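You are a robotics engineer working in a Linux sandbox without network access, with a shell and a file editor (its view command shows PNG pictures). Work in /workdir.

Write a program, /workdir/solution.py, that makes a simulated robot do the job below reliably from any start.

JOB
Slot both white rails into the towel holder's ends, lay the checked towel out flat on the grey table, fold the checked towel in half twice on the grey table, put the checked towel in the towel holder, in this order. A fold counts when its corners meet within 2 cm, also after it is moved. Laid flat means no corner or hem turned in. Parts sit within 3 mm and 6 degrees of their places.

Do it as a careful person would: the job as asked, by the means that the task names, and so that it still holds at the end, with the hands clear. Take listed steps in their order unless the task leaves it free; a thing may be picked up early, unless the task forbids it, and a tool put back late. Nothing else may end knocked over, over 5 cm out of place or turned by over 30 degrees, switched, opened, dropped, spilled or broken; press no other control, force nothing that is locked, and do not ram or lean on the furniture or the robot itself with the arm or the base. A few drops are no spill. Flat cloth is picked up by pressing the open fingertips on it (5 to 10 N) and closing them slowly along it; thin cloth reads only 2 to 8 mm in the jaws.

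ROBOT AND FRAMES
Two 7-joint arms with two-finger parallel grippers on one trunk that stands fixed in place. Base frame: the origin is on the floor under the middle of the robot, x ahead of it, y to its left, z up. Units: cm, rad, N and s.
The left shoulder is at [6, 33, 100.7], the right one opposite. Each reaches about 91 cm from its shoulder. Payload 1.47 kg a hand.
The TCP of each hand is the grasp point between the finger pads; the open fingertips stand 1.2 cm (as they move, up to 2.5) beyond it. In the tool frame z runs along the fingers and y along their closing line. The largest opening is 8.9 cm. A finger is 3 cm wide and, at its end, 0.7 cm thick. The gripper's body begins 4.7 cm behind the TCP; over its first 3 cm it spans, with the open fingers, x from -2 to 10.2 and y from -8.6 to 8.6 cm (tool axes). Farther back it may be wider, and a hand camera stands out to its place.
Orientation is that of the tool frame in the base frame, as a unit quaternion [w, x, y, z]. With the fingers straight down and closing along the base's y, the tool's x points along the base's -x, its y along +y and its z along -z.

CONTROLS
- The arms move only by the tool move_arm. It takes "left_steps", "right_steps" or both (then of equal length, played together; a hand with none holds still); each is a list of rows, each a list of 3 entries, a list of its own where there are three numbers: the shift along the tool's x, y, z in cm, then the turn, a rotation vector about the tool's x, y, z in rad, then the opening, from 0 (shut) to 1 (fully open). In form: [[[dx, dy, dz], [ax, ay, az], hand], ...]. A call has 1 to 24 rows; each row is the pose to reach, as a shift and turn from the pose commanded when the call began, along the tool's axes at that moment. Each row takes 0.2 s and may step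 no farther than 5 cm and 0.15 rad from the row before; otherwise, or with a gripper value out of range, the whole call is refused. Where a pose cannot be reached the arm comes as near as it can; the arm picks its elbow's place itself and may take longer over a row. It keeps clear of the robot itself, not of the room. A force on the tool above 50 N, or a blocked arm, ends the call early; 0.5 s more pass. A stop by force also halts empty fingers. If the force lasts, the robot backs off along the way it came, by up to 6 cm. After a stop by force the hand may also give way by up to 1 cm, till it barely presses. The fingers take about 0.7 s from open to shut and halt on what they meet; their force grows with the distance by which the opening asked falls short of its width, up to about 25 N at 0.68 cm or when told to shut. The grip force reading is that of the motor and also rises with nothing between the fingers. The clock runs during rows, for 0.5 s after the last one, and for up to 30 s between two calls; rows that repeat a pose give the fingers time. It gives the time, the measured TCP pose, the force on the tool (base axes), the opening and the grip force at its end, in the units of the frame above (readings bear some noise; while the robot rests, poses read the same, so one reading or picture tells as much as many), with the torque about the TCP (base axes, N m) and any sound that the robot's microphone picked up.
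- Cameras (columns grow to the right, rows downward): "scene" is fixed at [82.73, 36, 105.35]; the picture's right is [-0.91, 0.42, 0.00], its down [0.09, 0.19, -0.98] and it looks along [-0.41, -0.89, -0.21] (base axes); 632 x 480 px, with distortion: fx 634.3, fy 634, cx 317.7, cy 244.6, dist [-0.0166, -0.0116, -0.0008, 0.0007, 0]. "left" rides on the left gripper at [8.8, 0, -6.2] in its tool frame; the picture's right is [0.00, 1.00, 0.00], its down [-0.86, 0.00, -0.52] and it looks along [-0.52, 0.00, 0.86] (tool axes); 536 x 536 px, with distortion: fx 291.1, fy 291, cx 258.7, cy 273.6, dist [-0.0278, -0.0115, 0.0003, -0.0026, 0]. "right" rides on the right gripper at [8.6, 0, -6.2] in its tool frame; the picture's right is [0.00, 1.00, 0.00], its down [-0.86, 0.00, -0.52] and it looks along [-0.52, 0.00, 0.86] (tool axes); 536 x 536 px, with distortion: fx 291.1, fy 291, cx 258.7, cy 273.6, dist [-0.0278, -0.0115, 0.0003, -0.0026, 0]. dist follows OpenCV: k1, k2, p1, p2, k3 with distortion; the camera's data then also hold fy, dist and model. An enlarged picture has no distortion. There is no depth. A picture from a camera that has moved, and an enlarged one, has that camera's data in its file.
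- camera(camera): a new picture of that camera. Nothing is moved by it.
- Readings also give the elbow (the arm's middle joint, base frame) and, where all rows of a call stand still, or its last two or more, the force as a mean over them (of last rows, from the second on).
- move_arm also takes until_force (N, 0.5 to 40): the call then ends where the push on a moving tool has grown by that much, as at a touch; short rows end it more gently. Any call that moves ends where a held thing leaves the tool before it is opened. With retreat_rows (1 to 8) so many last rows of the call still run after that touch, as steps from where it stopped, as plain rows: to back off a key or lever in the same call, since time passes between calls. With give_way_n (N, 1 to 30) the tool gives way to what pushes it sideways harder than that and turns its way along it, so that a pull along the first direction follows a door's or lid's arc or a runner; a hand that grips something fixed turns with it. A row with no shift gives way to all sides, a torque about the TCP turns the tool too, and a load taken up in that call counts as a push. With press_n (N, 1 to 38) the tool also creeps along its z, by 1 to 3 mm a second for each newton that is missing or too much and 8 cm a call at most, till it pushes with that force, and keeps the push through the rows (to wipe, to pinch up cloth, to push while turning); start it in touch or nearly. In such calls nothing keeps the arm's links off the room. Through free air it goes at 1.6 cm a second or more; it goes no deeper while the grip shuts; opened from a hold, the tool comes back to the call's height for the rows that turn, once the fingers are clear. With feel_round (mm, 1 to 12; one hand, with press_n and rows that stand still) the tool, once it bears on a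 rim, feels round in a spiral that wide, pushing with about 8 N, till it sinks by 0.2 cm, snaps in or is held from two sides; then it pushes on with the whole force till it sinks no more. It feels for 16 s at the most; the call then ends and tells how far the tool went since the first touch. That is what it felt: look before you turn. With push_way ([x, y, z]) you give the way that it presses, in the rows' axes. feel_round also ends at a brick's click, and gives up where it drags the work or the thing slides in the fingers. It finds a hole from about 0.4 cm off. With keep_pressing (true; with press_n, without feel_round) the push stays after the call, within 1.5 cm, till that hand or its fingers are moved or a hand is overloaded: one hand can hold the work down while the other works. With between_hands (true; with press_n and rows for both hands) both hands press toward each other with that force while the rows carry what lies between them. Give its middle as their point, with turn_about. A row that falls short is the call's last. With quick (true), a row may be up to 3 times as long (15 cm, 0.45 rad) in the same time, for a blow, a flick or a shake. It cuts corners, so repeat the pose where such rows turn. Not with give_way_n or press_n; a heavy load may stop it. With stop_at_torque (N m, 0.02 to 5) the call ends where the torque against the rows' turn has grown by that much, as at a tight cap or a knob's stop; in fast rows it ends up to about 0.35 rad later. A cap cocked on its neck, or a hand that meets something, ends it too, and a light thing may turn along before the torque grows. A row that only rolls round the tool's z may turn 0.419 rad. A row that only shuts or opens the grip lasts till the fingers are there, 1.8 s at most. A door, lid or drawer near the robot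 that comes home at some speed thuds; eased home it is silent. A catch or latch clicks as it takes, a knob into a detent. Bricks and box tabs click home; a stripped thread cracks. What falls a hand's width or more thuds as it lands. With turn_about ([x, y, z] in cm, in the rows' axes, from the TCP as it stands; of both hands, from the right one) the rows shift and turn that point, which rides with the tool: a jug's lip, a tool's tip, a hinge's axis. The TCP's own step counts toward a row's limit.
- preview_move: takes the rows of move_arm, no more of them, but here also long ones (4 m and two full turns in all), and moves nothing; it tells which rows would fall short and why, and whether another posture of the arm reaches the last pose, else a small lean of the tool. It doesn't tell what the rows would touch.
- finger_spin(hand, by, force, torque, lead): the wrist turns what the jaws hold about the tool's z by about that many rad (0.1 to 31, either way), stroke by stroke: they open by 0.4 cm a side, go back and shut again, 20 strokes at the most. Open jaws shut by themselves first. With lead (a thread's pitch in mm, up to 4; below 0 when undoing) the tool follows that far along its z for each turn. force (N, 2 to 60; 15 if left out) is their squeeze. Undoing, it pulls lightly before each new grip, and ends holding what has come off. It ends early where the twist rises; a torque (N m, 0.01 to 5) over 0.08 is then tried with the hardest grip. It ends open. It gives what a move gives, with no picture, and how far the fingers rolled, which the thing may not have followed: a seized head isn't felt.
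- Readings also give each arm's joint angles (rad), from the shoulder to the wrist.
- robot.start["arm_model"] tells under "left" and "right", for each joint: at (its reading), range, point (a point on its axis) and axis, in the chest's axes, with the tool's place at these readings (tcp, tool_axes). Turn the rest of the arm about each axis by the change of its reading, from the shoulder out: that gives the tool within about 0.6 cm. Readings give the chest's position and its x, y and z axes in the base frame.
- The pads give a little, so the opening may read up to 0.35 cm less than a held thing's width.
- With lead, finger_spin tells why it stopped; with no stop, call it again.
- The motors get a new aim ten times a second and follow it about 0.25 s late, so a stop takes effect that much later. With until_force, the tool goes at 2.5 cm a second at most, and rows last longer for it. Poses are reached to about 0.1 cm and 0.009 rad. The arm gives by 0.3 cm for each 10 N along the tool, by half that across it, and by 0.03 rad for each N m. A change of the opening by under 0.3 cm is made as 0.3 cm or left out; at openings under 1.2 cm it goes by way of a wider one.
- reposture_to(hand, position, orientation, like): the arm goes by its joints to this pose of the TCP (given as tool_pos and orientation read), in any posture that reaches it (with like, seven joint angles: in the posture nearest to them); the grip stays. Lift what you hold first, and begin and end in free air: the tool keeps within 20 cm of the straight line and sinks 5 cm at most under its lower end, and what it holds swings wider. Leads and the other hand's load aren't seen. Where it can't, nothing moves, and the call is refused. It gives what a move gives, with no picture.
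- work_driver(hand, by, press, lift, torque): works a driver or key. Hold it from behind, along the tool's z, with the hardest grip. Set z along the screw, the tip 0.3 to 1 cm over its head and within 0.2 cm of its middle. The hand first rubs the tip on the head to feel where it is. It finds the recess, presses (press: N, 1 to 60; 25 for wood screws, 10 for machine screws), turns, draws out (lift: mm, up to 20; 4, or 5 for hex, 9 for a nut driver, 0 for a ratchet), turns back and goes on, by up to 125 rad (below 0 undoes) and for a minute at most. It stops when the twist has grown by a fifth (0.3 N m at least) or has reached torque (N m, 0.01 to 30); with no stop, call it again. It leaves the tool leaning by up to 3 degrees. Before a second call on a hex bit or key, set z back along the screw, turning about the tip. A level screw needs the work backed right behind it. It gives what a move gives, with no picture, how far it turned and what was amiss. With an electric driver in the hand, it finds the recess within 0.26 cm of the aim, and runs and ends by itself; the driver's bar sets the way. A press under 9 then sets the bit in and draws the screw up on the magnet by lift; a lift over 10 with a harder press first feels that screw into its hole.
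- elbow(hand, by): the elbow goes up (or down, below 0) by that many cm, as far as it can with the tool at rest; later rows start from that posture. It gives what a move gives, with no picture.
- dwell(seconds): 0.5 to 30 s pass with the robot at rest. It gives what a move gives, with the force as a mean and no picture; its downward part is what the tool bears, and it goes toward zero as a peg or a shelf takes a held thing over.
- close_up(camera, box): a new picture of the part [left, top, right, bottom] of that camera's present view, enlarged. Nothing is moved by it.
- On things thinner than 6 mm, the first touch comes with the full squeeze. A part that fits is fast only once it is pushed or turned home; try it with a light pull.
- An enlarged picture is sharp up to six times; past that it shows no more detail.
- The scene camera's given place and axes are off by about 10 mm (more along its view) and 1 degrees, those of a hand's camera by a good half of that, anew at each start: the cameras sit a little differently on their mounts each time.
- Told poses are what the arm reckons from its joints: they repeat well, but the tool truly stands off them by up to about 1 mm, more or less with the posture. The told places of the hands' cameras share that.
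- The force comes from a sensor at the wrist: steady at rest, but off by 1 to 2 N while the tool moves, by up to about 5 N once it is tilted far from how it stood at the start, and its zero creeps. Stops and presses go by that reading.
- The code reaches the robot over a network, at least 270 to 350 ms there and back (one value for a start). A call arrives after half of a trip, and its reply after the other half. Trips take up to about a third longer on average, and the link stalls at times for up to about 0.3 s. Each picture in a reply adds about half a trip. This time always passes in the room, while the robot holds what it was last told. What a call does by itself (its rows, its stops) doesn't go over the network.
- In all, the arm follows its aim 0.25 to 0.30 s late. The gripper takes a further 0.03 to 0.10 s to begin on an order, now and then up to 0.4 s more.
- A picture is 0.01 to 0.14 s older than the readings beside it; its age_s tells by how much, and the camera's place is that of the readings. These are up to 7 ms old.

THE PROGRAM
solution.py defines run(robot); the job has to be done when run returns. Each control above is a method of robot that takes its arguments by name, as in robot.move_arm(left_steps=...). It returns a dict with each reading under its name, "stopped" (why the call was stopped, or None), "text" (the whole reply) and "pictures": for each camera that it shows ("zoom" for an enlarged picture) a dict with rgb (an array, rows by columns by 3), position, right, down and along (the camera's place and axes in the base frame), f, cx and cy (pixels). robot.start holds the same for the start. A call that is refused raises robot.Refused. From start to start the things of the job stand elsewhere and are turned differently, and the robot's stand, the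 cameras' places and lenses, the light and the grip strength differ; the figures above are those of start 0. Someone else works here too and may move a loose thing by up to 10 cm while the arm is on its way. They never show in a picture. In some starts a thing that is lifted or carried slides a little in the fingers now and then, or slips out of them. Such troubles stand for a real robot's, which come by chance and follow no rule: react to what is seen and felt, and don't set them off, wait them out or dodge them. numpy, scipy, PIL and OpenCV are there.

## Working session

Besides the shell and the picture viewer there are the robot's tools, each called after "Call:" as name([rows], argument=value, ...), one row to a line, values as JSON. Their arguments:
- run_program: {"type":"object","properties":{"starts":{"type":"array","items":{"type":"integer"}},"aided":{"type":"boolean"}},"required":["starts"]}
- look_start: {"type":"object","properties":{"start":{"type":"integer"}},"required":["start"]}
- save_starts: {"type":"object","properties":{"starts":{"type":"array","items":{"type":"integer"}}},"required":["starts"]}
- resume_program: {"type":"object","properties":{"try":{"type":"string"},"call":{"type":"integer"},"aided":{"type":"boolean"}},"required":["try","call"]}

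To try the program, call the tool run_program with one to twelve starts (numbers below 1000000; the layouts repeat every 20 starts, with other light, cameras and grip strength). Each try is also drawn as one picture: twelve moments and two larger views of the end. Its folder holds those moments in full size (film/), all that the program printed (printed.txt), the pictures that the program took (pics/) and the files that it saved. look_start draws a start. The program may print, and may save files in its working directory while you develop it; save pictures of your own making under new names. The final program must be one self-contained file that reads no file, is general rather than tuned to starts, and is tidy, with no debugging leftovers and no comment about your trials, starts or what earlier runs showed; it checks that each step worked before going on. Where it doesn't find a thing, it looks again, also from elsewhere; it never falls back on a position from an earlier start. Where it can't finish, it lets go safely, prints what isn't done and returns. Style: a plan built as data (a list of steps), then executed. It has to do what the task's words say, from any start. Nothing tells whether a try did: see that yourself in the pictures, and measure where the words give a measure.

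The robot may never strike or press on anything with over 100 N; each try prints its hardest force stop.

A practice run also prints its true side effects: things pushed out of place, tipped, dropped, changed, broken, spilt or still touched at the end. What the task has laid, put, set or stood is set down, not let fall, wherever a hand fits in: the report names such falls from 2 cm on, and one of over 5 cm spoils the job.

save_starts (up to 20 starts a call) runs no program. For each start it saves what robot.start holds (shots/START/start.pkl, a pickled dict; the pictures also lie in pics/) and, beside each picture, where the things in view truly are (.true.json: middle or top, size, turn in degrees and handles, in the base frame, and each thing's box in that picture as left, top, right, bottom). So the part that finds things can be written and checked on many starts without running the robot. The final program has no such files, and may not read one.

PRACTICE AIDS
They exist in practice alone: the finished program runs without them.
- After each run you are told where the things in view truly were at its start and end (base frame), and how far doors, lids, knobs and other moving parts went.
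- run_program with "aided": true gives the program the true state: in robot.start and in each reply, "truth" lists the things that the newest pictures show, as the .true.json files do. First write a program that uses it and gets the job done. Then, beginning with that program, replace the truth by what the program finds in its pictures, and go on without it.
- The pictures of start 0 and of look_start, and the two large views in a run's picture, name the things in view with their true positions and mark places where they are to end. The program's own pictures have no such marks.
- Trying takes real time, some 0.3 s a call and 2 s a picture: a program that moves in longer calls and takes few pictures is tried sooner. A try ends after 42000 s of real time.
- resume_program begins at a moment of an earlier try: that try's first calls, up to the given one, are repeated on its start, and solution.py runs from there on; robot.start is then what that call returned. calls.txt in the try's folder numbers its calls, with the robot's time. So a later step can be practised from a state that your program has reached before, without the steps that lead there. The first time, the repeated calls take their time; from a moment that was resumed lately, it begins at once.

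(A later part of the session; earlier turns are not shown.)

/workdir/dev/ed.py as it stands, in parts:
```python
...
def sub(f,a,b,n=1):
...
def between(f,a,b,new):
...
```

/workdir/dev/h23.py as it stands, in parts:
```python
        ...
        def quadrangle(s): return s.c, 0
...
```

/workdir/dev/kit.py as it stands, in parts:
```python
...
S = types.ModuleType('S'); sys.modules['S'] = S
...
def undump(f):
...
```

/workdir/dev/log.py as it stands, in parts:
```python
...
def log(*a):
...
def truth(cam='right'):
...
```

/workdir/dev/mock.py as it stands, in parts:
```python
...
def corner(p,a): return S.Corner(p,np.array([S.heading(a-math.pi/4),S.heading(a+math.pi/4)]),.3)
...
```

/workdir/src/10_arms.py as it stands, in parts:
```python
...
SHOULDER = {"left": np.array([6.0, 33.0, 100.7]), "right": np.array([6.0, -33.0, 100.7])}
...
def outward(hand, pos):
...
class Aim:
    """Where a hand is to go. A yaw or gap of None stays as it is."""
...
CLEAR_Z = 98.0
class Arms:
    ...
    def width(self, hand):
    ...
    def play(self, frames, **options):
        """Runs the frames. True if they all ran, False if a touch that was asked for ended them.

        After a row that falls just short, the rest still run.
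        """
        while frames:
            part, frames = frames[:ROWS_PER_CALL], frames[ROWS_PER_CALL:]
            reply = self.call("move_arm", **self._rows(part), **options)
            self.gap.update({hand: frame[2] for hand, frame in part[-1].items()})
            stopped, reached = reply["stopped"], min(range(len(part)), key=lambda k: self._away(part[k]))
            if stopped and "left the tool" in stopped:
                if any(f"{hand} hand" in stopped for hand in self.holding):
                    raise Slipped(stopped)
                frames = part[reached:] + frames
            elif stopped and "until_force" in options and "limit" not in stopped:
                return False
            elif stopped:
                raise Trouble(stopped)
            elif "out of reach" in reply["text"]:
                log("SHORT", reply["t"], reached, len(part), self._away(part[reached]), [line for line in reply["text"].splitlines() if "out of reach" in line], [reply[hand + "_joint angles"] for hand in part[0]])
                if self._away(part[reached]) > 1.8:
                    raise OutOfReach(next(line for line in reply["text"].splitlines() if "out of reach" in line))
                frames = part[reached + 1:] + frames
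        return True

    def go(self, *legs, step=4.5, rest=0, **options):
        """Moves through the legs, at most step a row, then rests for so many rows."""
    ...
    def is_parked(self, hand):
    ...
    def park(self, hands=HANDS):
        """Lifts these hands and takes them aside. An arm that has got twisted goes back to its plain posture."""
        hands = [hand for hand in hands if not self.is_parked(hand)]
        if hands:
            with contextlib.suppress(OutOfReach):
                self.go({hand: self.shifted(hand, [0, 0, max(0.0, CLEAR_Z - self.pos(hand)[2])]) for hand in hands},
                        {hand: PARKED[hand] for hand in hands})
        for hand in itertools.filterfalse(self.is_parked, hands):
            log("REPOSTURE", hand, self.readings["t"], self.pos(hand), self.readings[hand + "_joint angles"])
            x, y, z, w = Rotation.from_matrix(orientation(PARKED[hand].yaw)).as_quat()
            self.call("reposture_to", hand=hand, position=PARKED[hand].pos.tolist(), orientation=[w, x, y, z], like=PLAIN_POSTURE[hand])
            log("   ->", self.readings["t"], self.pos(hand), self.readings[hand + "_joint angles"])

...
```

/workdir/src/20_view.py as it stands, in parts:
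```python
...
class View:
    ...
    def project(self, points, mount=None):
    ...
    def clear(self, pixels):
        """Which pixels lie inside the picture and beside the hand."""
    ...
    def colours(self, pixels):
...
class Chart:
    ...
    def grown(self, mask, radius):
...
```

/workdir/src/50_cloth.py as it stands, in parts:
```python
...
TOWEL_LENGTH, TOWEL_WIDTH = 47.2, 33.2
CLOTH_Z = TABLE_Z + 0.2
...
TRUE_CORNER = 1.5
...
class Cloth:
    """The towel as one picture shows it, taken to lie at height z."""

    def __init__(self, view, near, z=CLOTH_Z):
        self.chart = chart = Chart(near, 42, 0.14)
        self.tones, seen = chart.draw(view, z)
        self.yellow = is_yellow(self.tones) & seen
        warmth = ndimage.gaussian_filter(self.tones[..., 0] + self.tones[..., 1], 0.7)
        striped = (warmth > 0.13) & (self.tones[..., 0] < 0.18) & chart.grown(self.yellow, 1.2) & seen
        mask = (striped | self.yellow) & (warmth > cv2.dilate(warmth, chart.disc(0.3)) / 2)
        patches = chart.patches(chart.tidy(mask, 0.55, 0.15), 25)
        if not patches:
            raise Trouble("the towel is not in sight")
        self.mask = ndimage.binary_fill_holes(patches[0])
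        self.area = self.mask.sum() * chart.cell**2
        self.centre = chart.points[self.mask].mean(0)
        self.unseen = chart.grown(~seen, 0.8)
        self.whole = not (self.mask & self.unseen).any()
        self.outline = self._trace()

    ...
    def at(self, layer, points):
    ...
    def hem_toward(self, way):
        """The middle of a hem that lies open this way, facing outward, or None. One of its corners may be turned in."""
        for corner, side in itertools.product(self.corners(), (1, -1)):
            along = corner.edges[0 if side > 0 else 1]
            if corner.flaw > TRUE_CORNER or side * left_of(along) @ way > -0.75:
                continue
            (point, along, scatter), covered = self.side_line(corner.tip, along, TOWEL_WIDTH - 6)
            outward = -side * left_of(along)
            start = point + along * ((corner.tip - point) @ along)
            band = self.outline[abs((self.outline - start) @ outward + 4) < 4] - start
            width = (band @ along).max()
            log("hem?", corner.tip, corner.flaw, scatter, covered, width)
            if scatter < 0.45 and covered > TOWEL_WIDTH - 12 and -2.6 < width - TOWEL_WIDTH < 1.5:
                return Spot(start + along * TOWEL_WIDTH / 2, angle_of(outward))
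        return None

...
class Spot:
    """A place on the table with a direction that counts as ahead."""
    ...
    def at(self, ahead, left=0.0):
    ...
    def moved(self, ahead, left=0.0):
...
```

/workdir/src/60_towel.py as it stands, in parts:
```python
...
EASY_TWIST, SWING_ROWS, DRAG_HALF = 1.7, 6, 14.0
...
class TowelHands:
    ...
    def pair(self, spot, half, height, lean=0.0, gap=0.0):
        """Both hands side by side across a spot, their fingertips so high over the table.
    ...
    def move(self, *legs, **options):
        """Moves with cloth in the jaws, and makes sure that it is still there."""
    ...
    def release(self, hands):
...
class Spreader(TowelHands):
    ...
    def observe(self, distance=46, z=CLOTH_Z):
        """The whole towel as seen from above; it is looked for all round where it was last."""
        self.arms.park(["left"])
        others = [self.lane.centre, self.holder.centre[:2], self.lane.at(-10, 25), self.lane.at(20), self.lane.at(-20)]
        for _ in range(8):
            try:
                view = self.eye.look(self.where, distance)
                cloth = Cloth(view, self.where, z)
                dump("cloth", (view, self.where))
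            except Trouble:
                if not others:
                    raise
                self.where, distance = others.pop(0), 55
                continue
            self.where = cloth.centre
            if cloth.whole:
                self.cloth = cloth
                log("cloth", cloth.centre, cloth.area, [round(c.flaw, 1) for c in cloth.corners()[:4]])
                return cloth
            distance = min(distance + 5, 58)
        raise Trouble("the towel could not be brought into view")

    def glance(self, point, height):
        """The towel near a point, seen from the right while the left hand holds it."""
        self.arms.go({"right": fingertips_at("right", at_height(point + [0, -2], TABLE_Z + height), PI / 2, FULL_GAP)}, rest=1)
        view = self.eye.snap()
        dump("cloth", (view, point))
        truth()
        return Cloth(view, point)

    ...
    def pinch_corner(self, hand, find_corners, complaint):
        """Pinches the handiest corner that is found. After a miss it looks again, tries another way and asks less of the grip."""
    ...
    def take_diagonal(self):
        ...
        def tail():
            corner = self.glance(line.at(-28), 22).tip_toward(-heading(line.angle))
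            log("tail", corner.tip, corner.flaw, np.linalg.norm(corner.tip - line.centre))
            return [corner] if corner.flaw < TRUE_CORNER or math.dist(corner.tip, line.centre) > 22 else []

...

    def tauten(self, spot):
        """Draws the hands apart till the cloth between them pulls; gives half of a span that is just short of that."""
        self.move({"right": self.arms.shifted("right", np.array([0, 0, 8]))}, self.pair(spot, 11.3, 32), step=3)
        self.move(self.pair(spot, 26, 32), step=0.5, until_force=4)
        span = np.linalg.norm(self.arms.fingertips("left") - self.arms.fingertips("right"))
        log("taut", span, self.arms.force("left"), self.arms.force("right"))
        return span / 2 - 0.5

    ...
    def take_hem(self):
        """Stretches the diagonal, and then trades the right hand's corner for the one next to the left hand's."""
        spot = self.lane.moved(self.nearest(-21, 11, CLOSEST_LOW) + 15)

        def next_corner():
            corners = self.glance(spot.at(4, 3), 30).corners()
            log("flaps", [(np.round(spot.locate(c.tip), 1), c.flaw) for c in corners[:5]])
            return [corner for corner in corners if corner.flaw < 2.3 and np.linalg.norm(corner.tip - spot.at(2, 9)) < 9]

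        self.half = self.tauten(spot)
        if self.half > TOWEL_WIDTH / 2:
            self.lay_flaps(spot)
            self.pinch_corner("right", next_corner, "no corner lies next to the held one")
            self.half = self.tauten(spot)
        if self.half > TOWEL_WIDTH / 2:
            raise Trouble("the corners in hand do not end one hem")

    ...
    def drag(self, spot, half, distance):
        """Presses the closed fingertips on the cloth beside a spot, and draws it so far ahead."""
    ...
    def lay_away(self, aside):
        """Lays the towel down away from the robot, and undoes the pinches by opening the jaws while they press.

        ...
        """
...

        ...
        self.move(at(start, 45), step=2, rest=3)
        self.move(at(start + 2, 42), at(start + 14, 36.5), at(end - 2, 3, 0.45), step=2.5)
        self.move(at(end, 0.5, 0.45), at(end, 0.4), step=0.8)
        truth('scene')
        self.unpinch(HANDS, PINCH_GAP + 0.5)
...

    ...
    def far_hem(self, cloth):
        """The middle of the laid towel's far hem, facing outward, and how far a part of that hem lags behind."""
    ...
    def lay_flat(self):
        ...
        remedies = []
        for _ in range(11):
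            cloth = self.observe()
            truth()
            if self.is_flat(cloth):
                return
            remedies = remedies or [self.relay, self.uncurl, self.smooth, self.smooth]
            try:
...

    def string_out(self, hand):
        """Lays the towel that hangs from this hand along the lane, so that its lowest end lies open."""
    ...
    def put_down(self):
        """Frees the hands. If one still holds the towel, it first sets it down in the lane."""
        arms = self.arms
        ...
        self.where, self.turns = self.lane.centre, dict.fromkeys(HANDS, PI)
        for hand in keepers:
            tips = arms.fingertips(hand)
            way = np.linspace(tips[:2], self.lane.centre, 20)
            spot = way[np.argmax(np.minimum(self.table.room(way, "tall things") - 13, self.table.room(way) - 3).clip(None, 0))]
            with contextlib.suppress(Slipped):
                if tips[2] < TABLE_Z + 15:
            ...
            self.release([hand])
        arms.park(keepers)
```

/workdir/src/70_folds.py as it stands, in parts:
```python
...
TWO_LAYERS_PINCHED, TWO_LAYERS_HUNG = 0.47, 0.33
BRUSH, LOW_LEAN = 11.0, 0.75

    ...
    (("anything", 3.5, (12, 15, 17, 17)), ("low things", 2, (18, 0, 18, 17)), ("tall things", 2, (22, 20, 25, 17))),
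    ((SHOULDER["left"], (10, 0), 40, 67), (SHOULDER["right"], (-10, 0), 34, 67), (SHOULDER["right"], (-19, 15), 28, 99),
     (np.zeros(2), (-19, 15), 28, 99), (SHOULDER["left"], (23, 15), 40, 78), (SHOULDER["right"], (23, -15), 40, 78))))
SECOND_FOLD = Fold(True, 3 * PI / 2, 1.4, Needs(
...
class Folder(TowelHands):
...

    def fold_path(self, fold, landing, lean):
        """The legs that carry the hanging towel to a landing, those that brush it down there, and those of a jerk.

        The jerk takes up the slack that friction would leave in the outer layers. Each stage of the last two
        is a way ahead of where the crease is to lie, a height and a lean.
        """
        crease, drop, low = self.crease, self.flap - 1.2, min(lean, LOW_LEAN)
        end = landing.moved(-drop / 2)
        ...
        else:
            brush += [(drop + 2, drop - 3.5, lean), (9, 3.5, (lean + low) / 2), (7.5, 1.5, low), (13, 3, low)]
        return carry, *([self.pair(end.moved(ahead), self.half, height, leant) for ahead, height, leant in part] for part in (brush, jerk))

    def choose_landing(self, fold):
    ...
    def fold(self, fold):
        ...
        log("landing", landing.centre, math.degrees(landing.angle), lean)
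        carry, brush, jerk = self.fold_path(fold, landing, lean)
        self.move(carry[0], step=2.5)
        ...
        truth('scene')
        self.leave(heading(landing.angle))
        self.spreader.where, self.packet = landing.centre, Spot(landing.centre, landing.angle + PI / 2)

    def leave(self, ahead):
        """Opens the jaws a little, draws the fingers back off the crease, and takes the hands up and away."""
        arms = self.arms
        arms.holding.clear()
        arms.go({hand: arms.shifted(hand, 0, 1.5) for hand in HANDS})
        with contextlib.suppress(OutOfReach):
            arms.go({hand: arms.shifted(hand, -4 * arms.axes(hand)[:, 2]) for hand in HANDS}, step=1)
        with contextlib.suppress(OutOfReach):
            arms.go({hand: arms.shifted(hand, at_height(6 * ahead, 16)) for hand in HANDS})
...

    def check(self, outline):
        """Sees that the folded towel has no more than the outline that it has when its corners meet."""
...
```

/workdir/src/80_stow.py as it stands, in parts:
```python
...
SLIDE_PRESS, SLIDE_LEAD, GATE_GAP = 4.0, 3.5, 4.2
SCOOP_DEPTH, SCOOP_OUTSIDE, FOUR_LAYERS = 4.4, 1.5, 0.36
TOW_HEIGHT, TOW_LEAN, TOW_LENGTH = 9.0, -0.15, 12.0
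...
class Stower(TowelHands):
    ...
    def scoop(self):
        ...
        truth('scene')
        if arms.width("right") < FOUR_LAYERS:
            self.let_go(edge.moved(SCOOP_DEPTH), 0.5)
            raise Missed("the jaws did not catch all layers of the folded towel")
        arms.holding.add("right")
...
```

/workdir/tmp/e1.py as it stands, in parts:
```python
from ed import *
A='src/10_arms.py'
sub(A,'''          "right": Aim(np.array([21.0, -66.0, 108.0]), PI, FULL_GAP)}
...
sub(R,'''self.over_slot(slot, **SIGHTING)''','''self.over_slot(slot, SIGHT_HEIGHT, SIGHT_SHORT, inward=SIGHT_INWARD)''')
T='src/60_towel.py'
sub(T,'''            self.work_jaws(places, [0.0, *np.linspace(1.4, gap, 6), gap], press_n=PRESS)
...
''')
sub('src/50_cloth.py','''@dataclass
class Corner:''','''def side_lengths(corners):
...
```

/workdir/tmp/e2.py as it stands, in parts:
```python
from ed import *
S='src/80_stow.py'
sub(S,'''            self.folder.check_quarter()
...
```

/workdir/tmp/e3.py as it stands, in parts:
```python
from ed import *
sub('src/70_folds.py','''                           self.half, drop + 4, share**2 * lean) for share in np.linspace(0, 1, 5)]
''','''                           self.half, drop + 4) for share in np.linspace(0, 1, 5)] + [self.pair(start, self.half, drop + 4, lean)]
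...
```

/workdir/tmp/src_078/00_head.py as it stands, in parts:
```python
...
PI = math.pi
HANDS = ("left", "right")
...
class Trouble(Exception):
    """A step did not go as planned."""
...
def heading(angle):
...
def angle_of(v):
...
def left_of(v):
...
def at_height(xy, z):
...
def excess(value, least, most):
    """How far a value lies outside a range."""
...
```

```bash
cd /workdir; grep -h "^taut" runs/081*/log.txt runs/078*/log.txt | awk '{printf "%s ", $2} END {print ""}'; grep -h "^tail" runs/081*/log.txt runs/078*/log.txt | awk '{printf "%s/%s ", $(NF-1), $NF} END {print ""}'; sed -n '/STEP pinch its middle/,$p' runs/081_start253/log.txt | cut -c1-330 | head -40; cat runs/081_start253/printed.txt | tail -8 | cut -c1-300
```

```text
51.67 29.93 51.93 50.95 51.93 42.23 51.97 27.18 51.96 25.61 51.97 29.55 49.69 30.39 51.82 27.0 48.22 51.84 30.15 51.92 41.55 26.26 51.87 24.77 51.31 29.83 52.0 27.84 47.66 21.54 48.88 25.53 52.0 21.81 51.74 29.47 51.92 25.5 51.84 29.93 51.92 29.5 51.78 26.19 51.75 21.87 51.83 29.44 51.89 29.54 51.84 29.66 51.76 25.46 51.85 50.47 23.8 51.88 25.35 51.98 25.45 
1.48/35.55 0.4/33.03 2.69/15.66 0.24/25.17 0.34/34.64 1.22/22.63 1.13/20.72 0.77/24.35 0.53/24.98 1.22/39.75 0.34/33.04 0.88/16.41 0.44/34.39 0.46/34.43 2.61/30.08 2.96/38.06 0.74/25.23 1.05/25.52 1.47/32.54 3.4/14.19 0.7/34.4 1.33/23.58 1.01/23.58 0.76/22.77 2.03/36.64 2.0/36.77 1.1/35.69 1.15/35.83 0.91/32.59 1.49/36.55 1.5/27.19 1.47/34.09 2.26/32.97 0.42/38.18 0.43/28.09 0.5/28.71 1.28/10.56 1.72/10.59 0.57/32.03 1.84/36.85 0.56/33.03 1.04/37.0 0.7/37.11 0.98/34.97 1.14/31.31 1.4/36.19 0.68/35.85 0.29/31.54 0.8/33.53 2.95/36.51 1.91/34.4 0.68/34.32 
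STEP pinch its middle 388.1
crease [ 52.05 -22.34] -6.13 skew -6.16
pinch [['left', array([53.73, -7.71, 74.15]), 0.36, 6.7, array([ 0.01, -0.  ])], ['right', array([ 50.49, -37.21,  74.13]), 0.31, 8.2, array([ 0.01, -0.  ])]]
   TRUTH [[19.7, -19.4, 0.1], [23.4, 14.2, 0.1], [-19.7, 19.2, 0.1], [-23.5, -14.0, 0.1]] [ 52.08 -22.1 ] 0.93 76.7 pairs [43.5 43.4 33.8 33.4 55.2 54.7]
STEP fold it in half 407.2
spot [ 45.   -22.24] 0.0 19.61 [2.5, 1.5, 2.5] [74. 31. 33. 27. 74. 62.]
spot [ 41.   -22.24] 0.0 24.14 [2.5, 1.5, 2.5] [71. 27. 30. 23. 71. 58.]
spot [ 45.   -21.24] 8.0 25.2 [1.5, 1.5, 1.5] [72. 31. 30. 26. 70. 64.]
spot [ 49.   -22.24] 0.0 25.86 [2.5, 1.5, 2.5] [77. 35. 35. 31. 77. 66.]
spot [ 49.   -21.24] 8.0 28.07 [2.0, 1.0, 2.0] [75. 35. 33. 30. 73. 68.]
spot [ 41.   -22.24] -8.0 31.69 [2.5, 1.5, 2.5] [72. 28. 34. 25. 74. 56.]
spot [ 45.   -22.24] -8.0 33.18 [2.0, 1.8, 2.0] [75. 32. 36. 29. 77. 60.]
spot [ 53.   -21.24] 4.0 33.61 [2.0, 1.5, 2.0] [78. 39. 37. 34. 79. 71.]
spot [ 41.   -22.24] 8.0 35.27 [1.8, 1.0, 2.0] [70. 27. 27. 22. 67. 60.]
spot [ 37.   -22.24] 0.0 37.57 [2.5, 2.12, 2.5] [69. 24. 28. 19. 67. 54.]
spot [ 57.   -20.24] 8.0 39.9 [2.0, 1.5, 2.0] [80. 43. 39. 37. 80. 76.]
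spot [ 49.   -23.24] -8.0 44.31 [2.24, 1.5, 2.24] [78. 35. 38. 33. 81. 64.]
landing [ 45.   -22.24] 0.0 0.6
  moved 411.9 [['left', array([53.64, -7.52, 99.91]), 0.25], ['right', array([ 50.45, -37.23, 100.17]), 0.31]]
   TRUTH [[-1.6, -16.9, 4.2], [2.9, 16.4, 3.7], [1.2, 16.8, 4.0], [-2.4, -16.2, 4.1]] [ 51.72 -22.17] 0.05 101.8 pairs [ 1.1  1.8 33.6 33.2 33.8 33. ]
  moved 416.6 [['left', array([ 70.24,  -7.33, 100.73]), 0.25], ['right', array([ 70.18, -37.01, 100.77]), 0.31]]
  moved 422.3 [['left', array([46.68, -7.39, 77.35]), 0.25], ['right', array([ 46.95, -37.01,  77.42]), 0.25]]
hover [[1.23, 0.46, -0.38, 2.12, -0.97, 0.36, 0.23], [-0.33, 0.13, 0.12, 2.92, -0.21, -0.51, 1.58]] [[13.6, 17.09, 124.7], [14.8, -35.3, 129.0]]
   TRUTH [[0.4, -17.0, 0.3], [0.3, 16.7, 0.2], [-0.5, 16.9, 0.1], [-0.1, -16.5, 0.1]] [ 63.12 -21.77] 0.41 78.9 pairs [ 0.7  0.8 33.7 33.4 33.9 33.2]
laid [[1.49, 0.36, -0.37, 2.31, -1.1, 0.47, 0.57], [0.88, 1.03, -1.2, 3.16, -0.74, -1.47, 2.29]]
   TRUTH [[-0.0, -17.1, 0.3], [0.1, 16.7, 0.3], [-0.0, 16.9, 0.1], [-0.0, -16.5, 0.1]] [ 55.72 -22.  ] 0.51 76.4 pairs [ 0.6  0.3 33.8 33.4 34.  33.2]
SHORT 429.7 1 5 0.8 ['right hand out of reach, approached as far as the arm can: row 2 (row 2: the arm would meet the other arm; short by 0.8 cm and 0.0 rad)'] [[1.95, 0.41, -0.82, 2.37, -0.82, 0.37, 0.39], [0.94, 1.15, -1.27, 3.16, -0.79, -1.55, 2.39]]
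SHORT 430.8 0 3 1.43 ['right hand out of reach, approached as far as the arm can: row 1 (row 1: the arm would meet the other arm; short by 1.5 cm and 0.0 rad)'] [[1.96, 0.39, -0.81, 2.37, -0.82, 0.39, 0.38], [0.94, 1.17, -1.28, 3.16, -0.79, -1.57, 2.4]]
SHORT 431.8 0 2 2.24 ['left hand out of reach, approached as far as the arm can: row 1 (row 1: the arm would meet the other arm; short by 1.0 cm and 0.0 rad)', 'right hand out of reach, approached as far as the arm can: row 1 (row 1: joint 4 at its end (1 is at the shoulder); short by 2.2 cm and 0.0 rad)'] [[1.96, 0.39, -0.81, 2
TROUBLE Trouble('stopped in row 1 (left hand): the arm was blocked (arm near the other arm); the commanded pose is now the measured one')
STEP take the towel by a corner 434.8
SHORT 435.9 0 18 3.78 ['left hand out of reach, approached as far as the arm can: row 1 (row 1: the arm would meet the other arm; short by 3.8 cm and 0.0 rad)'] [[1.96, 0.39, -0.81, 2.37, -0.82, 0.39, 0.38]]
REPOSTURE left 435.9 [31.2  -7.4  79.08] [1.96, 0.39, -0.81, 2.37, -0.82, 0.39, 0.38]
   -> 439.3 [ 27.98  38.   108.05] [-0.2, -0.87, -0.01, 2.4, -0.01, 1.61, -0.21]
SHORT 440.9 1 11 0.78 ['right hand out of reach, approached as far as the arm can: row 2 (row 2: joint 7 at its end (1 is at the shoulder); short by 0.7 cm and 0.017 rad)'] [[1.65, 0.92, -2.06, 2.96, -1.57, -0.92, 3.06]]
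SHORT 442.2 0 11 4.51 ['right hand out of reach, approached as far as the arm can: row 1 (row 1: joint 7 at its end (1 is at the shoulder); short by 4.3 cm and 0.052 rad)'] [[1.65, 0.93, -2.06, 2.96, -1.58, -0.92, 3.07]]
SHORT 443.3 0 17 3.33 ['right hand out of reach, approached as far as the arm can: row 1 (row 1: joint 7 at its end (1 is at the shoulder); short by 3.3 cm and 0.0 rad)'] [[1.64, 0.93, -2.06, 2.96, -1.58, -0.92, 3.07]]
REPOSTURE right 443.3 [ 35.59 -33.3   84.34] [1.64, 0.93, -2.06, 2.96, -1.58, -0.92, 3.07]
   -> 448.6 [ 20.96 -66.01 108.02] [-0.26, -0.53, -0.67, 2.09, -0.32, 1.49, -0.83]
cloth [ 44.3 -22.3] 798.31 [0.2, 0.3, 0.5, 0.5]
Could not fold it in half: stopped in row 1 (left hand): the arm was blocked (arm near the other arm); the commanded pose is now the measured one.
Could not take the opposite corner: right hand out of reach, approached as far as the arm can: row 1 (row 1: the arm would meet the other arm; short by 2.8 cm and 0.0 rad).
Could not take the opposite corner: the towel does not hang from a corner.
time cap
```

```bash
cd /workdir; cat src/20_view.py; cat dev/h23.py; cat dev/mock.py | head -60
```

```text
# ---------------------------------------------------------------- pictures

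LENS = np.array([8.6, 0.0, -6.4])
CLEAR_TILT = 0.27
CLEAR_WAY = np.array([-math.sin(CLEAR_TILT), 0.0, math.cos(CLEAR_TILT)])


def tone(colours):
    red, green, blue = np.moveaxis(np.log(colours + 4.0), -1, 0)
    return np.stack([red - green, green - blue, green], axis=-1)


class View:
    """A picture of a hand camera. mount (a turn and a shift in the camera's axes) corrects its stated place."""

    def __init__(self, picture, mount, hand_open=True):
        self.hand_open = hand_open
        self.rgb = np.asarray(picture["rgb"])
        self.mount = mount
        self.stated_place = np.array(picture["position"], float)
        self.stated_axes = np.array([picture["right"], picture["down"], picture["along"]], float).T
        self.focal = np.array([picture["f"], picture.get("fy", picture["f"])], float)
        self.middle = np.array([picture["cx"], picture["cy"]], float)
        self.dist = np.array(picture.get("dist", np.zeros(5)), float)
        tones = tone(self.rgb[:int(self.middle[1]):4, ::4].astype(np.float32)).reshape(-1, 3)
        pale = tones[(tones[:, 0] < 0.13) & (abs(tones[:, 1] - 0.1) < 0.17) & (tones[:, 2] > 4.4)]
        self.table_tone = np.median(pale if len(pale) else tones, axis=0)

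    def pose(self, mount=None):
        mount = self.mount if mount is None else mount
        return (self.stated_place + self.stated_axes @ mount[3:],
                self.stated_axes @ Rotation.from_rotvec(mount[:3]).as_matrix())

    def project(self, points, mount=None):
        place, axes = self.pose(mount)
        local = (points - place) @ axes
        x, y = np.moveaxis(np.clip(local[..., :2] / np.maximum(local[..., 2:], 1e-3), -1.3, 1.3), -1, 0)
        k1, k2, p1, p2, k3 = self.dist
        r2 = x * x + y * y
        scale = 1 + r2 * (k1 + r2 * (k2 + r2 * k3))
        bent = np.stack([x * scale + 2 * p1 * x * y + p2 * (r2 + 2 * x * x),
                         y * scale + p1 * (r2 + 2 * y * y) + 2 * p2 * x * y], axis=-1)
        return bent * self.focal + self.middle

    def clear(self, pixels):
        """Which pixels lie inside the picture and beside the hand."""
        height, width = self.rgb.shape[:2]
        x, y = np.moveaxis((pixels - self.middle) / self.focal, -1, 0)
        inside = (pixels > 2).all(-1) & (pixels[..., 0] < width - 3) & (pixels[..., 1] < height - 3)
        beside = abs(x) < 0.27 if self.hand_open else (abs(x) < 0.14) | (abs(x) > 0.42)
        return inside & ((y < 0.13) | (beside & (y < 0.62)))

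    def colours(self, pixels):
        pixels = pixels.astype(np.float32)
        return cv2.remap(self.rgb.astype(np.float32), pixels[..., 0], pixels[..., 1], cv2.INTER_LINEAR,
                         borderMode=cv2.BORDER_REPLICATE)

    def tones(self, points):
        """Redness, yellowness and lightness against the table at a grid of points, and which are in view."""
        pixels = self.project(points)
        return tone(self.colours(pixels)) - self.table_tone, self.clear(pixels)


class Eye:
    """The right hand's camera."""

    def __init__(self, arms):
        self.arms = arms
        self.mount = np.zeros(6)

    def snap(self):
        picture = self.arms.call("camera", camera="right")["pictures"]["right"]
        return View(picture, self.mount, self.arms.width("right") > 8)

    @staticmethod
    def aim_at(target, distance, yaw):
        """A pose that has the target amid the clear part of the picture, as steeply as the arm can."""
        for slant in np.arange(0.0, 1.0, 0.05):
            lean = -CLEAR_TILT * heading(yaw) + slant * outward("right", target)
            axes = orientation(yaw, lean)
            pos = np.asarray(target) - axes @ (distance * CLEAR_WAY + LENS)
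            if stretch("right", pos, axes) <= WRIST_RANGE:
                break
        return Aim(pos, yaw, FULL_GAP, lean)

    def look(self, target, distance, yaw=PI / 2):
        """A picture of the target, from as near to the chosen pose as the arm comes."""
        leg = {"right": self.aim_at(at_height(target, TABLE_Z), distance, yaw)}
        try:
            self.arms.go(leg, rest=1)
        except OutOfReach:
            self.arms.park(["right"])
            with contextlib.suppress(OutOfReach):
                self.arms.go(leg, rest=1)
        return self.snap()


class Chart:
    """A square grid over the table, for pictures redrawn as if from straight above. Rows run along x."""

    def __init__(self, centre, half, cell):
        self.cell = cell
        self.origin = np.asarray(centre, float)[:2] - half
        self.size = int(2 * half / cell) + 1
        self.points = self.origin + cell * np.moveaxis(np.indices((self.size, self.size)), 0, -1)

    def draw(self, view, z=TABLE_Z):
        return view.tones(at_height(self.points, z))

    def place(self, pixels):
        """Table coordinates of OpenCV points."""
        return self.origin + self.cell * np.asarray(pixels, float)[..., ::-1]

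    def pixel(self, points):
        return ((np.asarray(points, float)[..., :2] - self.origin) / self.cell)[..., ::-1]

    def disc(self, radius):
        size = 2 * max(1, round(radius / self.cell)) + 1
        return cv2.getStructuringElement(cv2.MORPH_ELLIPSE, (size, size))

    def tidy(self, mask, close, clean):
        """The mask with gaps up to one radius closed and specks up to the other removed."""
        mask = cv2.morphologyEx(mask.astype(np.uint8), cv2.MORPH_CLOSE, self.disc(close))
        return cv2.morphologyEx(mask, cv2.MORPH_OPEN, self.disc(clean)) > 0

    def grown(self, mask, radius):
        return cv2.dilate(mask.astype(np.uint8), self.disc(radius)) > 0

    def patches(self, mask, least_area):
        """The connected parts of a mask, largest first."""
        labels, count = ndimage.label(mask)
        areas = np.bincount(labels.ravel(), minlength=count + 1)[1:] * self.cell**2
        return [labels == k + 1 for k in np.argsort(-areas) if areas[k] >= least_area]

    def box_round(self, mask):
        """Centre, direction of the long side, length and width of the least rectangle round a mask."""
        corners = cv2.boxPoints(cv2.minAreaRect(self.points[mask].astype(np.float32))).astype(float)
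        short, long = sorted([corners[1] - corners[0], corners[2] - corners[1]], key=np.linalg.norm)
        return corners.mean(0), angle_of(long), np.linalg.norm(long), np.linalg.norm(short)

    def fill(self, polygon):
        mask = np.zeros((self.size, self.size), np.uint8)
        cv2.fillPoly(mask, [np.int32(np.round(self.pixel(polygon) * 16))], 1, shift=4)
        return mask > 0


def run(robot):
    global TWO_LAYERS_HUNG, truth
    TWO_LAYERS_HUNG = -1
    truth = lambda *a: None
    arms = Arms(robot); make_plan(arms)
    _, eye, work, sp, fo, so = _ARMS
    h = [t for t in robot.start['truth'] if t['name'] == 'towel holder' and 'centre' in t][0]
    arms.park(); log('parked', [arms.readings[k + '_joint angles'] for k in HANDS])
    work.view_from_above()
    sp.survey(work.holder)
    class Fake:
        def __init__(s, spot, l, w): s.c = rectangle(spot.centre, spot.angle, l, w)
        def quadrangle(s): return s.c, 0
    sp.cloth = Fake(sp.lane, 47.4, 33.2)
    for fold in (FIRST_FOLD, SECOND_FOLD):
        try:
            places = fo.find_crease(fold)
            arms.go({hand: fingertips_at(hand, at_height(p, TABLE_Z + 8), y, 0.0) for hand, (p, y) in places.items()})
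            fo.fold(fold)
            log('parked', arms.readings['t'], [arms.readings[k + '_joint angles'] for k in HANDS])
            eye.look(fo.packet.centre, 33)
            log('looked', arms.readings['t'], arms.pos('right'), arms.readings['right_joint angles'])
            sp.cloth = Fake(fo.packet, 33.2, 23.6)
        except Trouble as e:
            log('TROUBLE', repr(e)); print(repr(e)); break
"""Kinematics-only dry run of the towel steps: python3 mock.py RUN..."""
from kit import *
from scipy.spatial.transform import Rotation as R
from dataclasses import replace
import math
S.truth=lambda *a:None; S.keep=lambda *a:None
V='-v' in sys.argv
if not V: S.log=lambda *a:None
class Robot:
    class Refused(Exception): pass
    def __init__(s):
        s.p={'left':np.array([28.,38,108]),'right':np.array([21.,-66,108])}; s.a={h:S.orientation(math.pi) for h in s.p}; s.w={h:8.89 for h in s.p}; s.t=0; s.span=50; s.notes=[]
        s.start=s.reply()
    def reply(s,stopped=None):
        r=dict(t=s.t,stopped=stopped,text='')
        for h in s.p:
            x,y,z,w=R.from_matrix(s.a[h]).as_quat(); aim=S.Aim.of(s.p[h],s.a[h])
            roll=S.nearest_turn(aim.yaw-S.easy_yaw(h,s.p[h]),0,2*math.pi)*(1 if h=='left' else -1)
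            r.update({h+'_tool_pos':s.p[h].tolist(),h+'_orientation':[w,x,y,z],h+'_gripper_width':max(s.w[h],.5),h+'_wrist_force':[0,0,0],h+'_joint angles':S.PLAIN_POSTURE[h][:6]+[roll]})
        return r
    def move_arm(s,quick=False,**k):
        p0={h:s.p[h].copy() for h in s.p}; a0=dict(s.a); n=max(len(k.get(h+'_steps',[])) for h in s.p); assert n<=24
        for i in range(n):
            for h in s.p:
                if h+'_steps' not in k: continue
                d,r,g=k[h+'_steps'][i]; p=p0[h]+a0[h]@d; a=a0[h]@R.from_rotvec(r).as_matrix(); m=3 if quick else 1
                assert np.linalg.norm(p-s.p[h])<=5*m and R.from_matrix(a.T@s.a[h]).magnitude()<=.15*m,('row',i,h,p-s.p[h],R.from_matrix(a.T@s.a[h]).magnitude())
                s.p[h],s.a[h],s.w[h]=p,a,g*8.89
                if S.stretch(h,p,a)>64.9: s.notes.append(f'{h} stretched {p.round()}')
                tw=abs(S.nearest_turn(S.Aim.of(p,a).yaw-S.easy_yaw(h,p),0,2*math.pi))
                if tw>2.5: s.notes.append(f'{h} twist {tw:.1f}')
            s.t+=.2
            if k.get('until_force')==4 and 'left_steps' in k and np.linalg.norm(s.p['left']-s.p['right'])>s.span: return s.reply('force')
        s.t+=.9
        return s.reply()
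    def dwell(s,seconds): s.t+=seconds; return s.reply()
    def preview_move(s,**k): return {'every row is in reach':1}
    def reposture_to(s,**k): return s.reply()
class Fake:
    def __init__(s,spot,l,w): s.spot=spot; s.c=S.rectangle(spot.centre,spot.angle,l,w); s.centre=spot.centre; s.l=l
    def quadrangle(s): return s.c,0
    def hem_toward(s,way): return s.spot.moved(s.l/2)
    def gap_to(s,p): return 0
def un(o):
    if isinstance(o,list): return [un(b) for b in o]
    if isinstance(o,dict) and '_class' in o:
        x=object.__new__(getattr(S,o['_class'])); x.__dict__.update({k:un(v) for k,v in o.items() if k!='_class'}); return x
    return o
def corner(p,a): return S.Corner(p,np.array([S.heading(a-math.pi/4),S.heading(a+math.pi/4)]),.3)
PLOTS=[]
for run in [a for a in sys.argv[1:] if a[0]!='-']:
    st=pickle.load(open(sorted(glob.glob(f'/workdir/runs/{run}/state_*'))[-1],'rb'))
    if st[2]['table'] is None: continue
    rb=Robot(); arms=S.Arms(rb); eye=S.Eye(arms); work=S.HolderWork(arms,eye); sp=S.Spreader(arms,eye); fo=S.Folder(arms,sp); so=S.Stower(arms,fo,work)
    work.holder=sp.holder=un(st[1]['holder']); sp.table=un(st[2]['table']); sp.lane=lane=next(sp.table.spots(*S.LANE))
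    print(run,'lane',lane.centre,round(math.degrees(lane.angle)),'edge',sp.table.edge)
    def do(name,f):
        t=rb.t; f()
        if rb.notes or V: print('  ',name,round(rb.t-t),sorted(set(rb.notes))[:3]); rb.notes.clear()
    do('corner',lambda:sp.pinch_corner('left',lambda:[corner(lane.at(5,8),-2.5)],''))
```

```bash
cd /workdir; cat dev/kit.py; ls runs/081_start250 | tr '\n' ' '; ls runs/081_start250/pics | tail -30 | tr '\n' ' '
```

```text
import os, sys, glob, json, pickle, importlib.util, types, time
sys.path.insert(0, '/workdir/dev')
import numpy as np, cv2
from tools import load
from mont import mont
from lay import things
S = types.ModuleType('S'); sys.modules['S'] = S
exec(compile(''.join(open(f).read() for f in sorted(glob.glob('/workdir/src/*.py'))), 'src', 'exec'), S.__dict__)
def sdir(s): return f'/workdir/runs/023_start{s}' if s < 9 else f'/workdir/runs/024_start{s}'
def views(d, mount=None, cam='right'):
    mount = np.zeros(6) if mount is None else mount
    return [S.View(load(f), mount) for f in sorted(glob.glob(d + f'/pics/*_{cam}.png')) if '/000_' not in f]
np.set_printoptions(precision=2, suppress=True, linewidth=170)
def _r(a): return round(float(a), 2) if isinstance(a, float) else [_r(b) for b in a] if isinstance(a, (list, tuple)) else a
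S.log = lambda *a: print(*map(_r, a)); S.dump = lambda *a: None
def undump(f):
    def un(o):
        if isinstance(o, list): return [un(b) for b in o]
        if isinstance(o, dict) and '_class' in o:
            x = object.__new__(getattr(S, o.pop('_class'))); x.__dict__.update(o); return x
        return o
    return un(pickle.load(open(f, 'rb')))
calls.txt dump_01_examine.pkl dump_02_examine.pkl dump_03_cloth.pkl dump_04_cloth.pkl dump_05_cloth.pkl dump_06_cloth.pkl dump_07_cloth.pkl dump_08_cloth.pkl dump_09_cloth.pkl dump_10_cloth.pkl dump_11_cloth.pkl dump_12_cloth.pkl dump_13_packet.pkl dump_14_cloth.pkl dump_15_cloth.pkl dump_16_packet.pkl dump_17_cloth.pkl dump_18_packet.pkl dump_19_cloth.pkl dump_20_packet.pkl film film.png log.txt pics printed.txt solution.py state_0000.0.pkl state_0006.5.pkl state_0025.4.pkl state_0032.7.pkl state_0074.0.pkl state_0120.8.pkl state_0128.1.pkl state_0153.9.pkl state_0216.0.pkl state_0262.1.pkl state_0285.4.pkl state_0418.9.pkl state_0438.2.pkl state_0469.9.pkl state_0477.6.pkl state_0502.8.pkl state_0537.3.pkl state_0541.1.pkl state_0548.4.pkl state_0568.2.pkl state_0583.0.pkl state_0600.7.pkl state_0606.1.pkl 206_right.json 206_right.png 208_right.json 208_right.png 218_scene.json 218_scene.png 221_scene.json 221_scene.png 225_scene.json 225_scene.png 227_scene.json 227_scene.png 235_right.json 235_right.png 237_right.json 237_right.png 239_right.json 239_right.png 247_right.json 247_right.png 253_scene.json 253_scene.png 255_scene.json 255_scene.png 257_scene.json 257_scene.png 259_scene.json 259_scene.png 263_right.json 263_right.png 
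```

```bash
cd /workdir/dev; cat > p1.py <<'EOF'
from kit import *
def rect(view, spot, z, l, w, cell=.05):
    a, b = np.meshgrid(np.arange(-l, l, cell), np.arange(w, -w, -cell))
    pts = spot.centre + a[..., None] * S.heading(spot.angle) + b[..., None] * S.left_of(S.heading(spot.angle))
    return view.colours(view.project(S.at_height(pts, z))).astype(np.uint8)
if __name__ == '__main__':
    d = '/workdir/runs/081_start250/'
    ims = []
    v, w = undump(d + 'dump_11_cloth.pkl'); c = S.Cloth(v, w); q = c.quadrangle()[0]
    ims.append(rect(v, S.Spot(q.mean(0), S.angle_of(q[0] - q[1])), 74.15, 26, 19, .075))
    for k, z in ((15, 74.6), (17, 74.6), (19, 75.5)):
        v, w = undump(d + f'dump_{k}_cloth.pkl'); p = undump(d + f'dump_{k+1}_packet.pkl')
        ims.append(rect(v, p, z, 14, 10.2, .0404))
    ims = [cv2.resize(i, (694, 506)) for i in ims]
    cv2.imwrite('/workdir/tmp/m.png', np.vstack([np.hstack(ims[:2]), np.hstack(ims[2:])])[..., ::-1])
EOF
python3 p1.py
```

```text
(no output)
```

View /workdir/tmp/m.png

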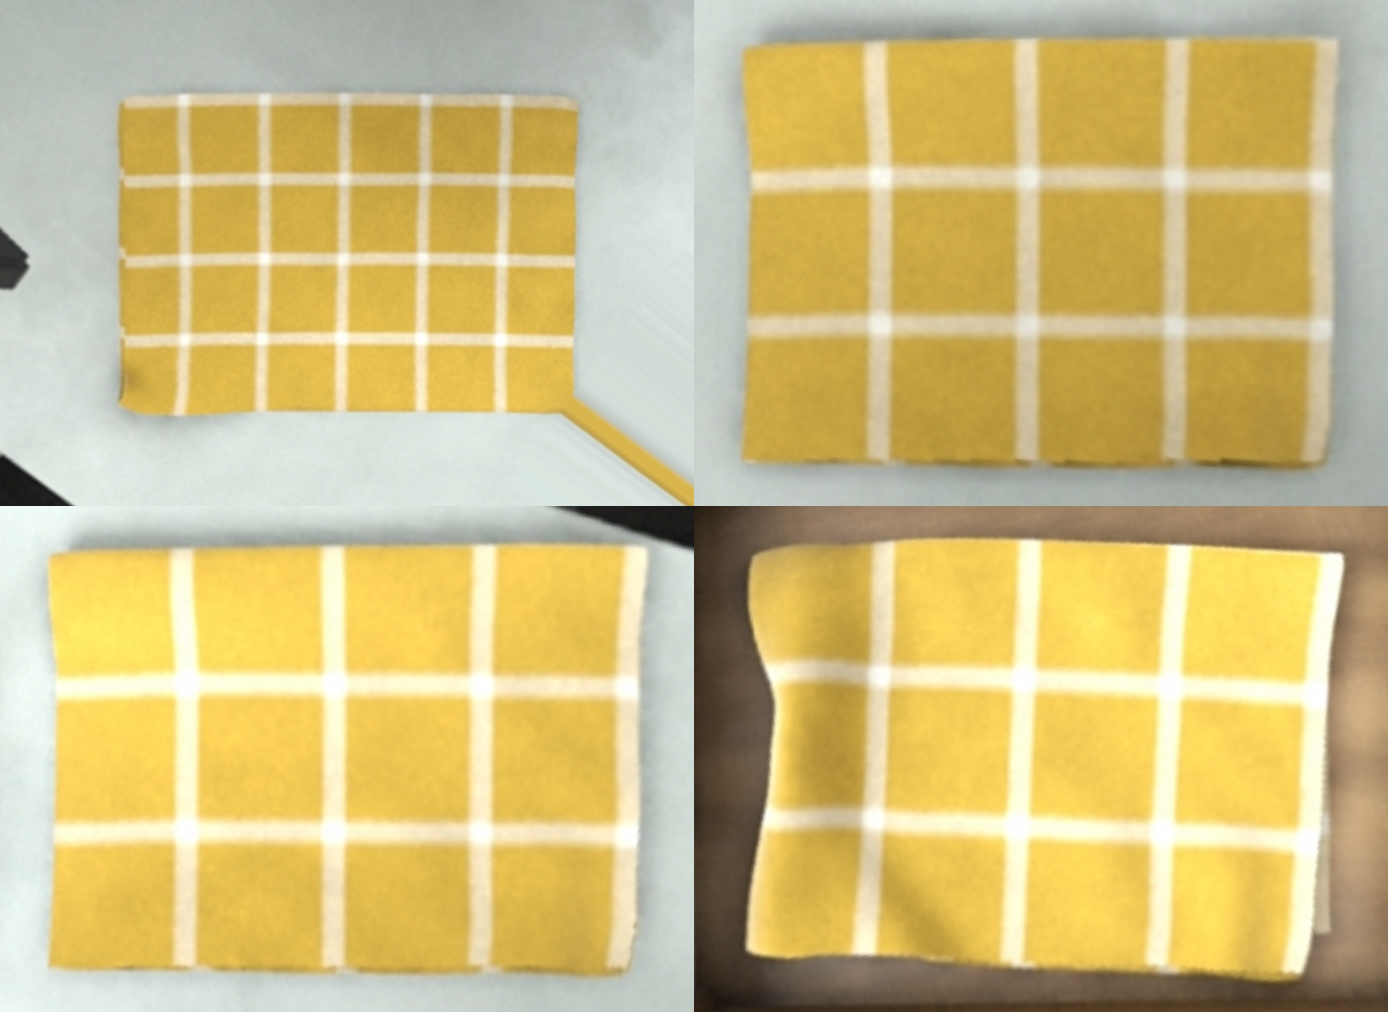

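```bash
cd /workdir; cp -r src dev/src_081; PYTHONPATH=dev python3 - <<'EOF'
from ed import *
f='src/10_arms.py'
sub(f,'''            elif stopped:
                raise Trouble(stopped)
''','''            elif stopped:
                raise (OutOfReach if "blocked" in stopped else Trouble)(stopped)
''')
sub(f,'''        for hand in itertools.filterfalse(self.is_parked, hands):
            log("REPOSTURE"''','''        hands = [hand for hand in hands if not self.is_parked(hand)]
        for hand, out in itertools.product(hands, (10, 0, -10)):
            pos = self.pos(hand)
            if pos[2] < CLEAR_Z - 4:
                with contextlib.suppress(OutOfReach):
                    self.go({hand: Aim(at_height(pos[:2] + out * outward(hand, pos), CLEAR_Z))})
        for hand in hands:
            log("REPOSTURE"''')
f='src/50_cloth.py'
sub(f,'''    """The towel as one picture shows it, taken to lie at height z."""

    def __init__(self, view, near, z=CLOTH_Z):''','''    """The towel as one picture shows it, taken to lie at height z. Short of x = brink, the ground is the floor."""

    def __init__(self, view, near, brink, z=CLOTH_Z):''')
sub(f,'''chart.grown(self.yellow, 1.2) & seen
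''','''chart.grown(self.yellow, 1.2) & seen & (chart.points[..., 0] > brink + 1)
''')
sub(f,'if scatter < 0.45 and','if scatter < 0.75 and')
f='src/60_towel.py'
sub(f,'Cloth(view, self.where, z)','Cloth(view, self.where, self.table.edge, z)')
sub(f,'return Cloth(view, point)','return Cloth(view, point, self.table.edge)')
between(f,'            return [corner] if corner.flaw < TRUE_CORNER or','    def tauten','''            return [corner] if math.dist(corner.tip, line.centre) > 22 else []

        self.pinch_corner("right", tail, "the towel does not hang from a corner")

''')
sub(f,'''        if self.half > TOWEL_WIDTH / 2:
            raise Trouble("the corners in hand''','''        if excess(self.half, TOWEL_WIDTH / 2 - 5, TOWEL_WIDTH / 2):
            raise Trouble("the corners in hand''')
sub(f,'''        self.move(at(start + 2, 42), at(start + 14, 36.5), at(end - 2, 3, 0.45), step=2.5)
        self.move(at(end, 0.5, 0.45), at(end, 0.4), step=0.8)
''','''        self.move(at(start + 2, 42), at(start + 14, 36.5), at(end - 1, 3.2, 0.6), step=2.5)
        self.move(at(end - 1.6, 0.6, 0.6), at(end, 0.5, 0.45), at(end, 0.4), step=0.8)
''')
sub(f,'''    @staticmethod
    def is_flat''','''    def unroll(self, cloth):
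        """Draws the towel back by a long way, so that a far hem that is tucked under comes out."""
        self.drag(self.far_hem(cloth)[0].moved(-15), DRAG_HALF - 1.5, -13)

    @staticmethod
    def is_flat''')
sub(f,'for _ in range(11):\n            cloth = self.observe()\n            truth()','for _ in range(16):\n            cloth = self.observe()\n            truth()')
sub(f,'[self.relay, self.uncurl, self.smooth, self.smooth]','[self.relay, self.uncurl, self.smooth, self.unroll, self.smooth]')
between(f,'''        for hand in keepers:
            tips = arms''','''        arms.park(keepers)''','''        for hand in keepers:
            with contextlib.suppress(Slipped, OutOfReach):
                self.string_out(hand)
            self.release([hand])
''')
sub(f,'it first sets it down in the lane','it first strings it out in the lane')
f='src/70_folds.py'
sub(f,'BRUSH, LOW_LEAN = 11.0, 0.75','BRUSH, LOW_LEAN, RETREAT = 11.0, 0.75, 2.8')
sub(f,"(SHOULDER[\"right\"], (-19, 15), 28, 99),","(SHOULDER[\"right\"], (-19, 15), 28, 99),\n     (SHOULDER[\"right\"], (-11, -15), 34, 99),")
between(f,'    def fold_path','        crease, drop, low','''    def fold_path(self, fold, landing, lean):
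        """The legs that carry the hanging towel to a landing, brush it down there, jerk it straight and leave it.

        The jerk takes up the slack that friction would leave in the outer layers. Each stage of the last three
        is a way ahead of where the crease is to lie, a height and a lean.
        """
''')
sub(f,'''        return carry, *([self.pair(end.moved(ahead), self.half, height, leant) for ahead, height, leant in part] for part in (brush, jerk))
''','''        leave = [(0, 0.9, low), (-RETREAT * math.sin(low), 0.9 + RETREAT * math.cos(low), low), (4, 19, low)]
        return carry, *([self.pair(end.moved(ahead), self.half, height, leant, gap) for ahead, height, leant in part]
                        for part, gap in ((brush, 0.0), (jerk, 0.0), (leave, 1.5)))
''')
sub(f,'carry, brush, jerk = self.fold_path','carry, brush, jerk, leave = self.fold_path')
between(f,'        self.leave(heading(landing.angle))','    def check','''        self.spreader.where, self.packet = landing.centre, Spot(landing.centre, landing.angle + PI / 2)
        self.arms.holding.clear()
        with contextlib.suppress(OutOfReach):
            self.arms.go(leave[0])
            self.arms.go(leave[1], step=1)
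            self.arms.go(leave[2])
        log("left", [self.arms.readings[hand + "_joint angles"] for hand in HANDS])
        self.arms.park()

''')
f='src/80_stow.py'
sub(f,'SCOOP_DEPTH, SCOOP_OUTSIDE, FOUR_LAYERS = 4.4, 1.5, 0.36','SCOOP_DEPTH, SCOOP_OUTSIDE, FOUR_LAYERS = 4.7, 1.5, (0.36, 1.05)')
sub(f,'if arms.width("right") < FOUR_LAYERS:','if excess(arms.width("right"), *FOUR_LAYERS):')
sub(f,'the jaws did not catch all layers of the folded towel','the jaws did not catch the layers of the folded towel neatly')
EOF
grep -n "Cloth(" dev/*.py | cut -c1-120; grep -h -B1 -A2 "^scoop " runs/07[78]*/log.txt runs/081*/log.txt | cut -c1-200
```

```text
dev/p1.py:9:    v, w = undump(d + 'dump_11_cloth.pkl'); c = S.Cloth(v, w); q = c.quadrangle()[0]
dev/t11.py:15:    v=views(sdir(s))[-1]; T=things(s); t=time.time(); c=S.Cloth(v,(50,-10)); ks=c.corners()
dev/t12.py:10:        try: im=draw(S.Cloth(v,near),27)[::-1,::-1].copy()
dev/t13.py:5:    c=S.Cloth(v,near,74.4)
dev/t20.py:10:        try: c=S.Cloth(v,near,z)
dev/t24.py:7:        try: c=S.Cloth(v,near)
dev/t25.py:8:        try: c=S.Cloth(v,near)
dev/t27.py:8:        try: c=S.Cloth(v,near)
scooping [ 74.78 -37.34  74.31] 1.27 [-2.1 -2.4  5.8] [0.14 0.18]
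scoop [ 74.89 -37.1   74.41] 0.84
   TRUTH [[0.1, 0.2, 0.7], [-0.3, 0.6, 0.1], [0.2, 0.0, 0.1], [0.1, -0.8, 0.5]] [ 93.12 -26.9 ] 0.24 79.8 pairs [1.  0.8 0.8 0.9 0.6 1.5]
scooped [11.4 -8.3] x [ 0.2  0.3  0.1 -0.6] y [ 0.1  0.6 -0.1 -0.6] z [0.7 0.1 0.1 0.5] max 1.51 0.84 [-1.3 -0.2  7.1]
--
scooping [45.26 -2.37 74.3 ] 1.33 [-0.7 -4.3  6.7] [-0.01  0.22]
scoop [45.21 -2.1  74.21] 0.72
   TRUTH [[-0.2, 0.2, 0.6], [-0.6, 0.1, 0.1], [0.2, 0.1, 0.2], [0.5, -0.5, 0.2]] [52.28 17.98] 0.24 78.4 pairs [1.1 0.8 0.6 0.7 0.6 1.3]
STEP draw it into the holder 553.9
--
scooping [ 74.09 -29.5   74.36] 1.51 [-0.6 -1.8  6.2] [0.08 0.21]
scoop [ 74.25 -29.03  74.57] 0.89
   TRUTH [[0.4, -0.5, 0.6], [0.3, -0.1, 0.5], [-0.2, 0.5, 0.1], [-0.3, 0.2, 1.4]] [ 87.95 -13.68] 0.23 76.6 pairs [1.3 0.9 0.4 1.3 1.3 1.1]
STEP draw it into the holder 676.8
--
scooping [ 44.06 -23.64  74.31] 1.49 [-0.9 -5.1  7.7] [-0.04  0.22]
scoop [ 44.02 -23.53  74.27] 1.36
   TRUTH [[-0.1, 0.2, 0.6], [-0.7, -0.0, 0.1], [0.2, 0.2, 0.3], [0.6, -0.3, 0.5]] [47.9  -2.58] 0.25 78.0 pairs [0.9 0.9 0.8 0.7 0.4 1.4]
STEP draw it into the holder 550.5
--
scooping [ 38.55 -33.41  74.34] 1.4 [-0.1 -1.2  6.5] [-0.07  0.22]
scoop [ 38.56 -33.39  74.39] 0.84
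   TRUTH [[0.2, -0.2, 0.7], [-1.2, 0.1, 0.1], [0.4, 0.3, 0.1], [0.5, -0.1, 0.4]] [ 40.77 -12.97] 0.23 78.3 pairs [0.4 1.6 1.6 0.5 0.8 1.7]
STEP draw it into the holder 583.0
```

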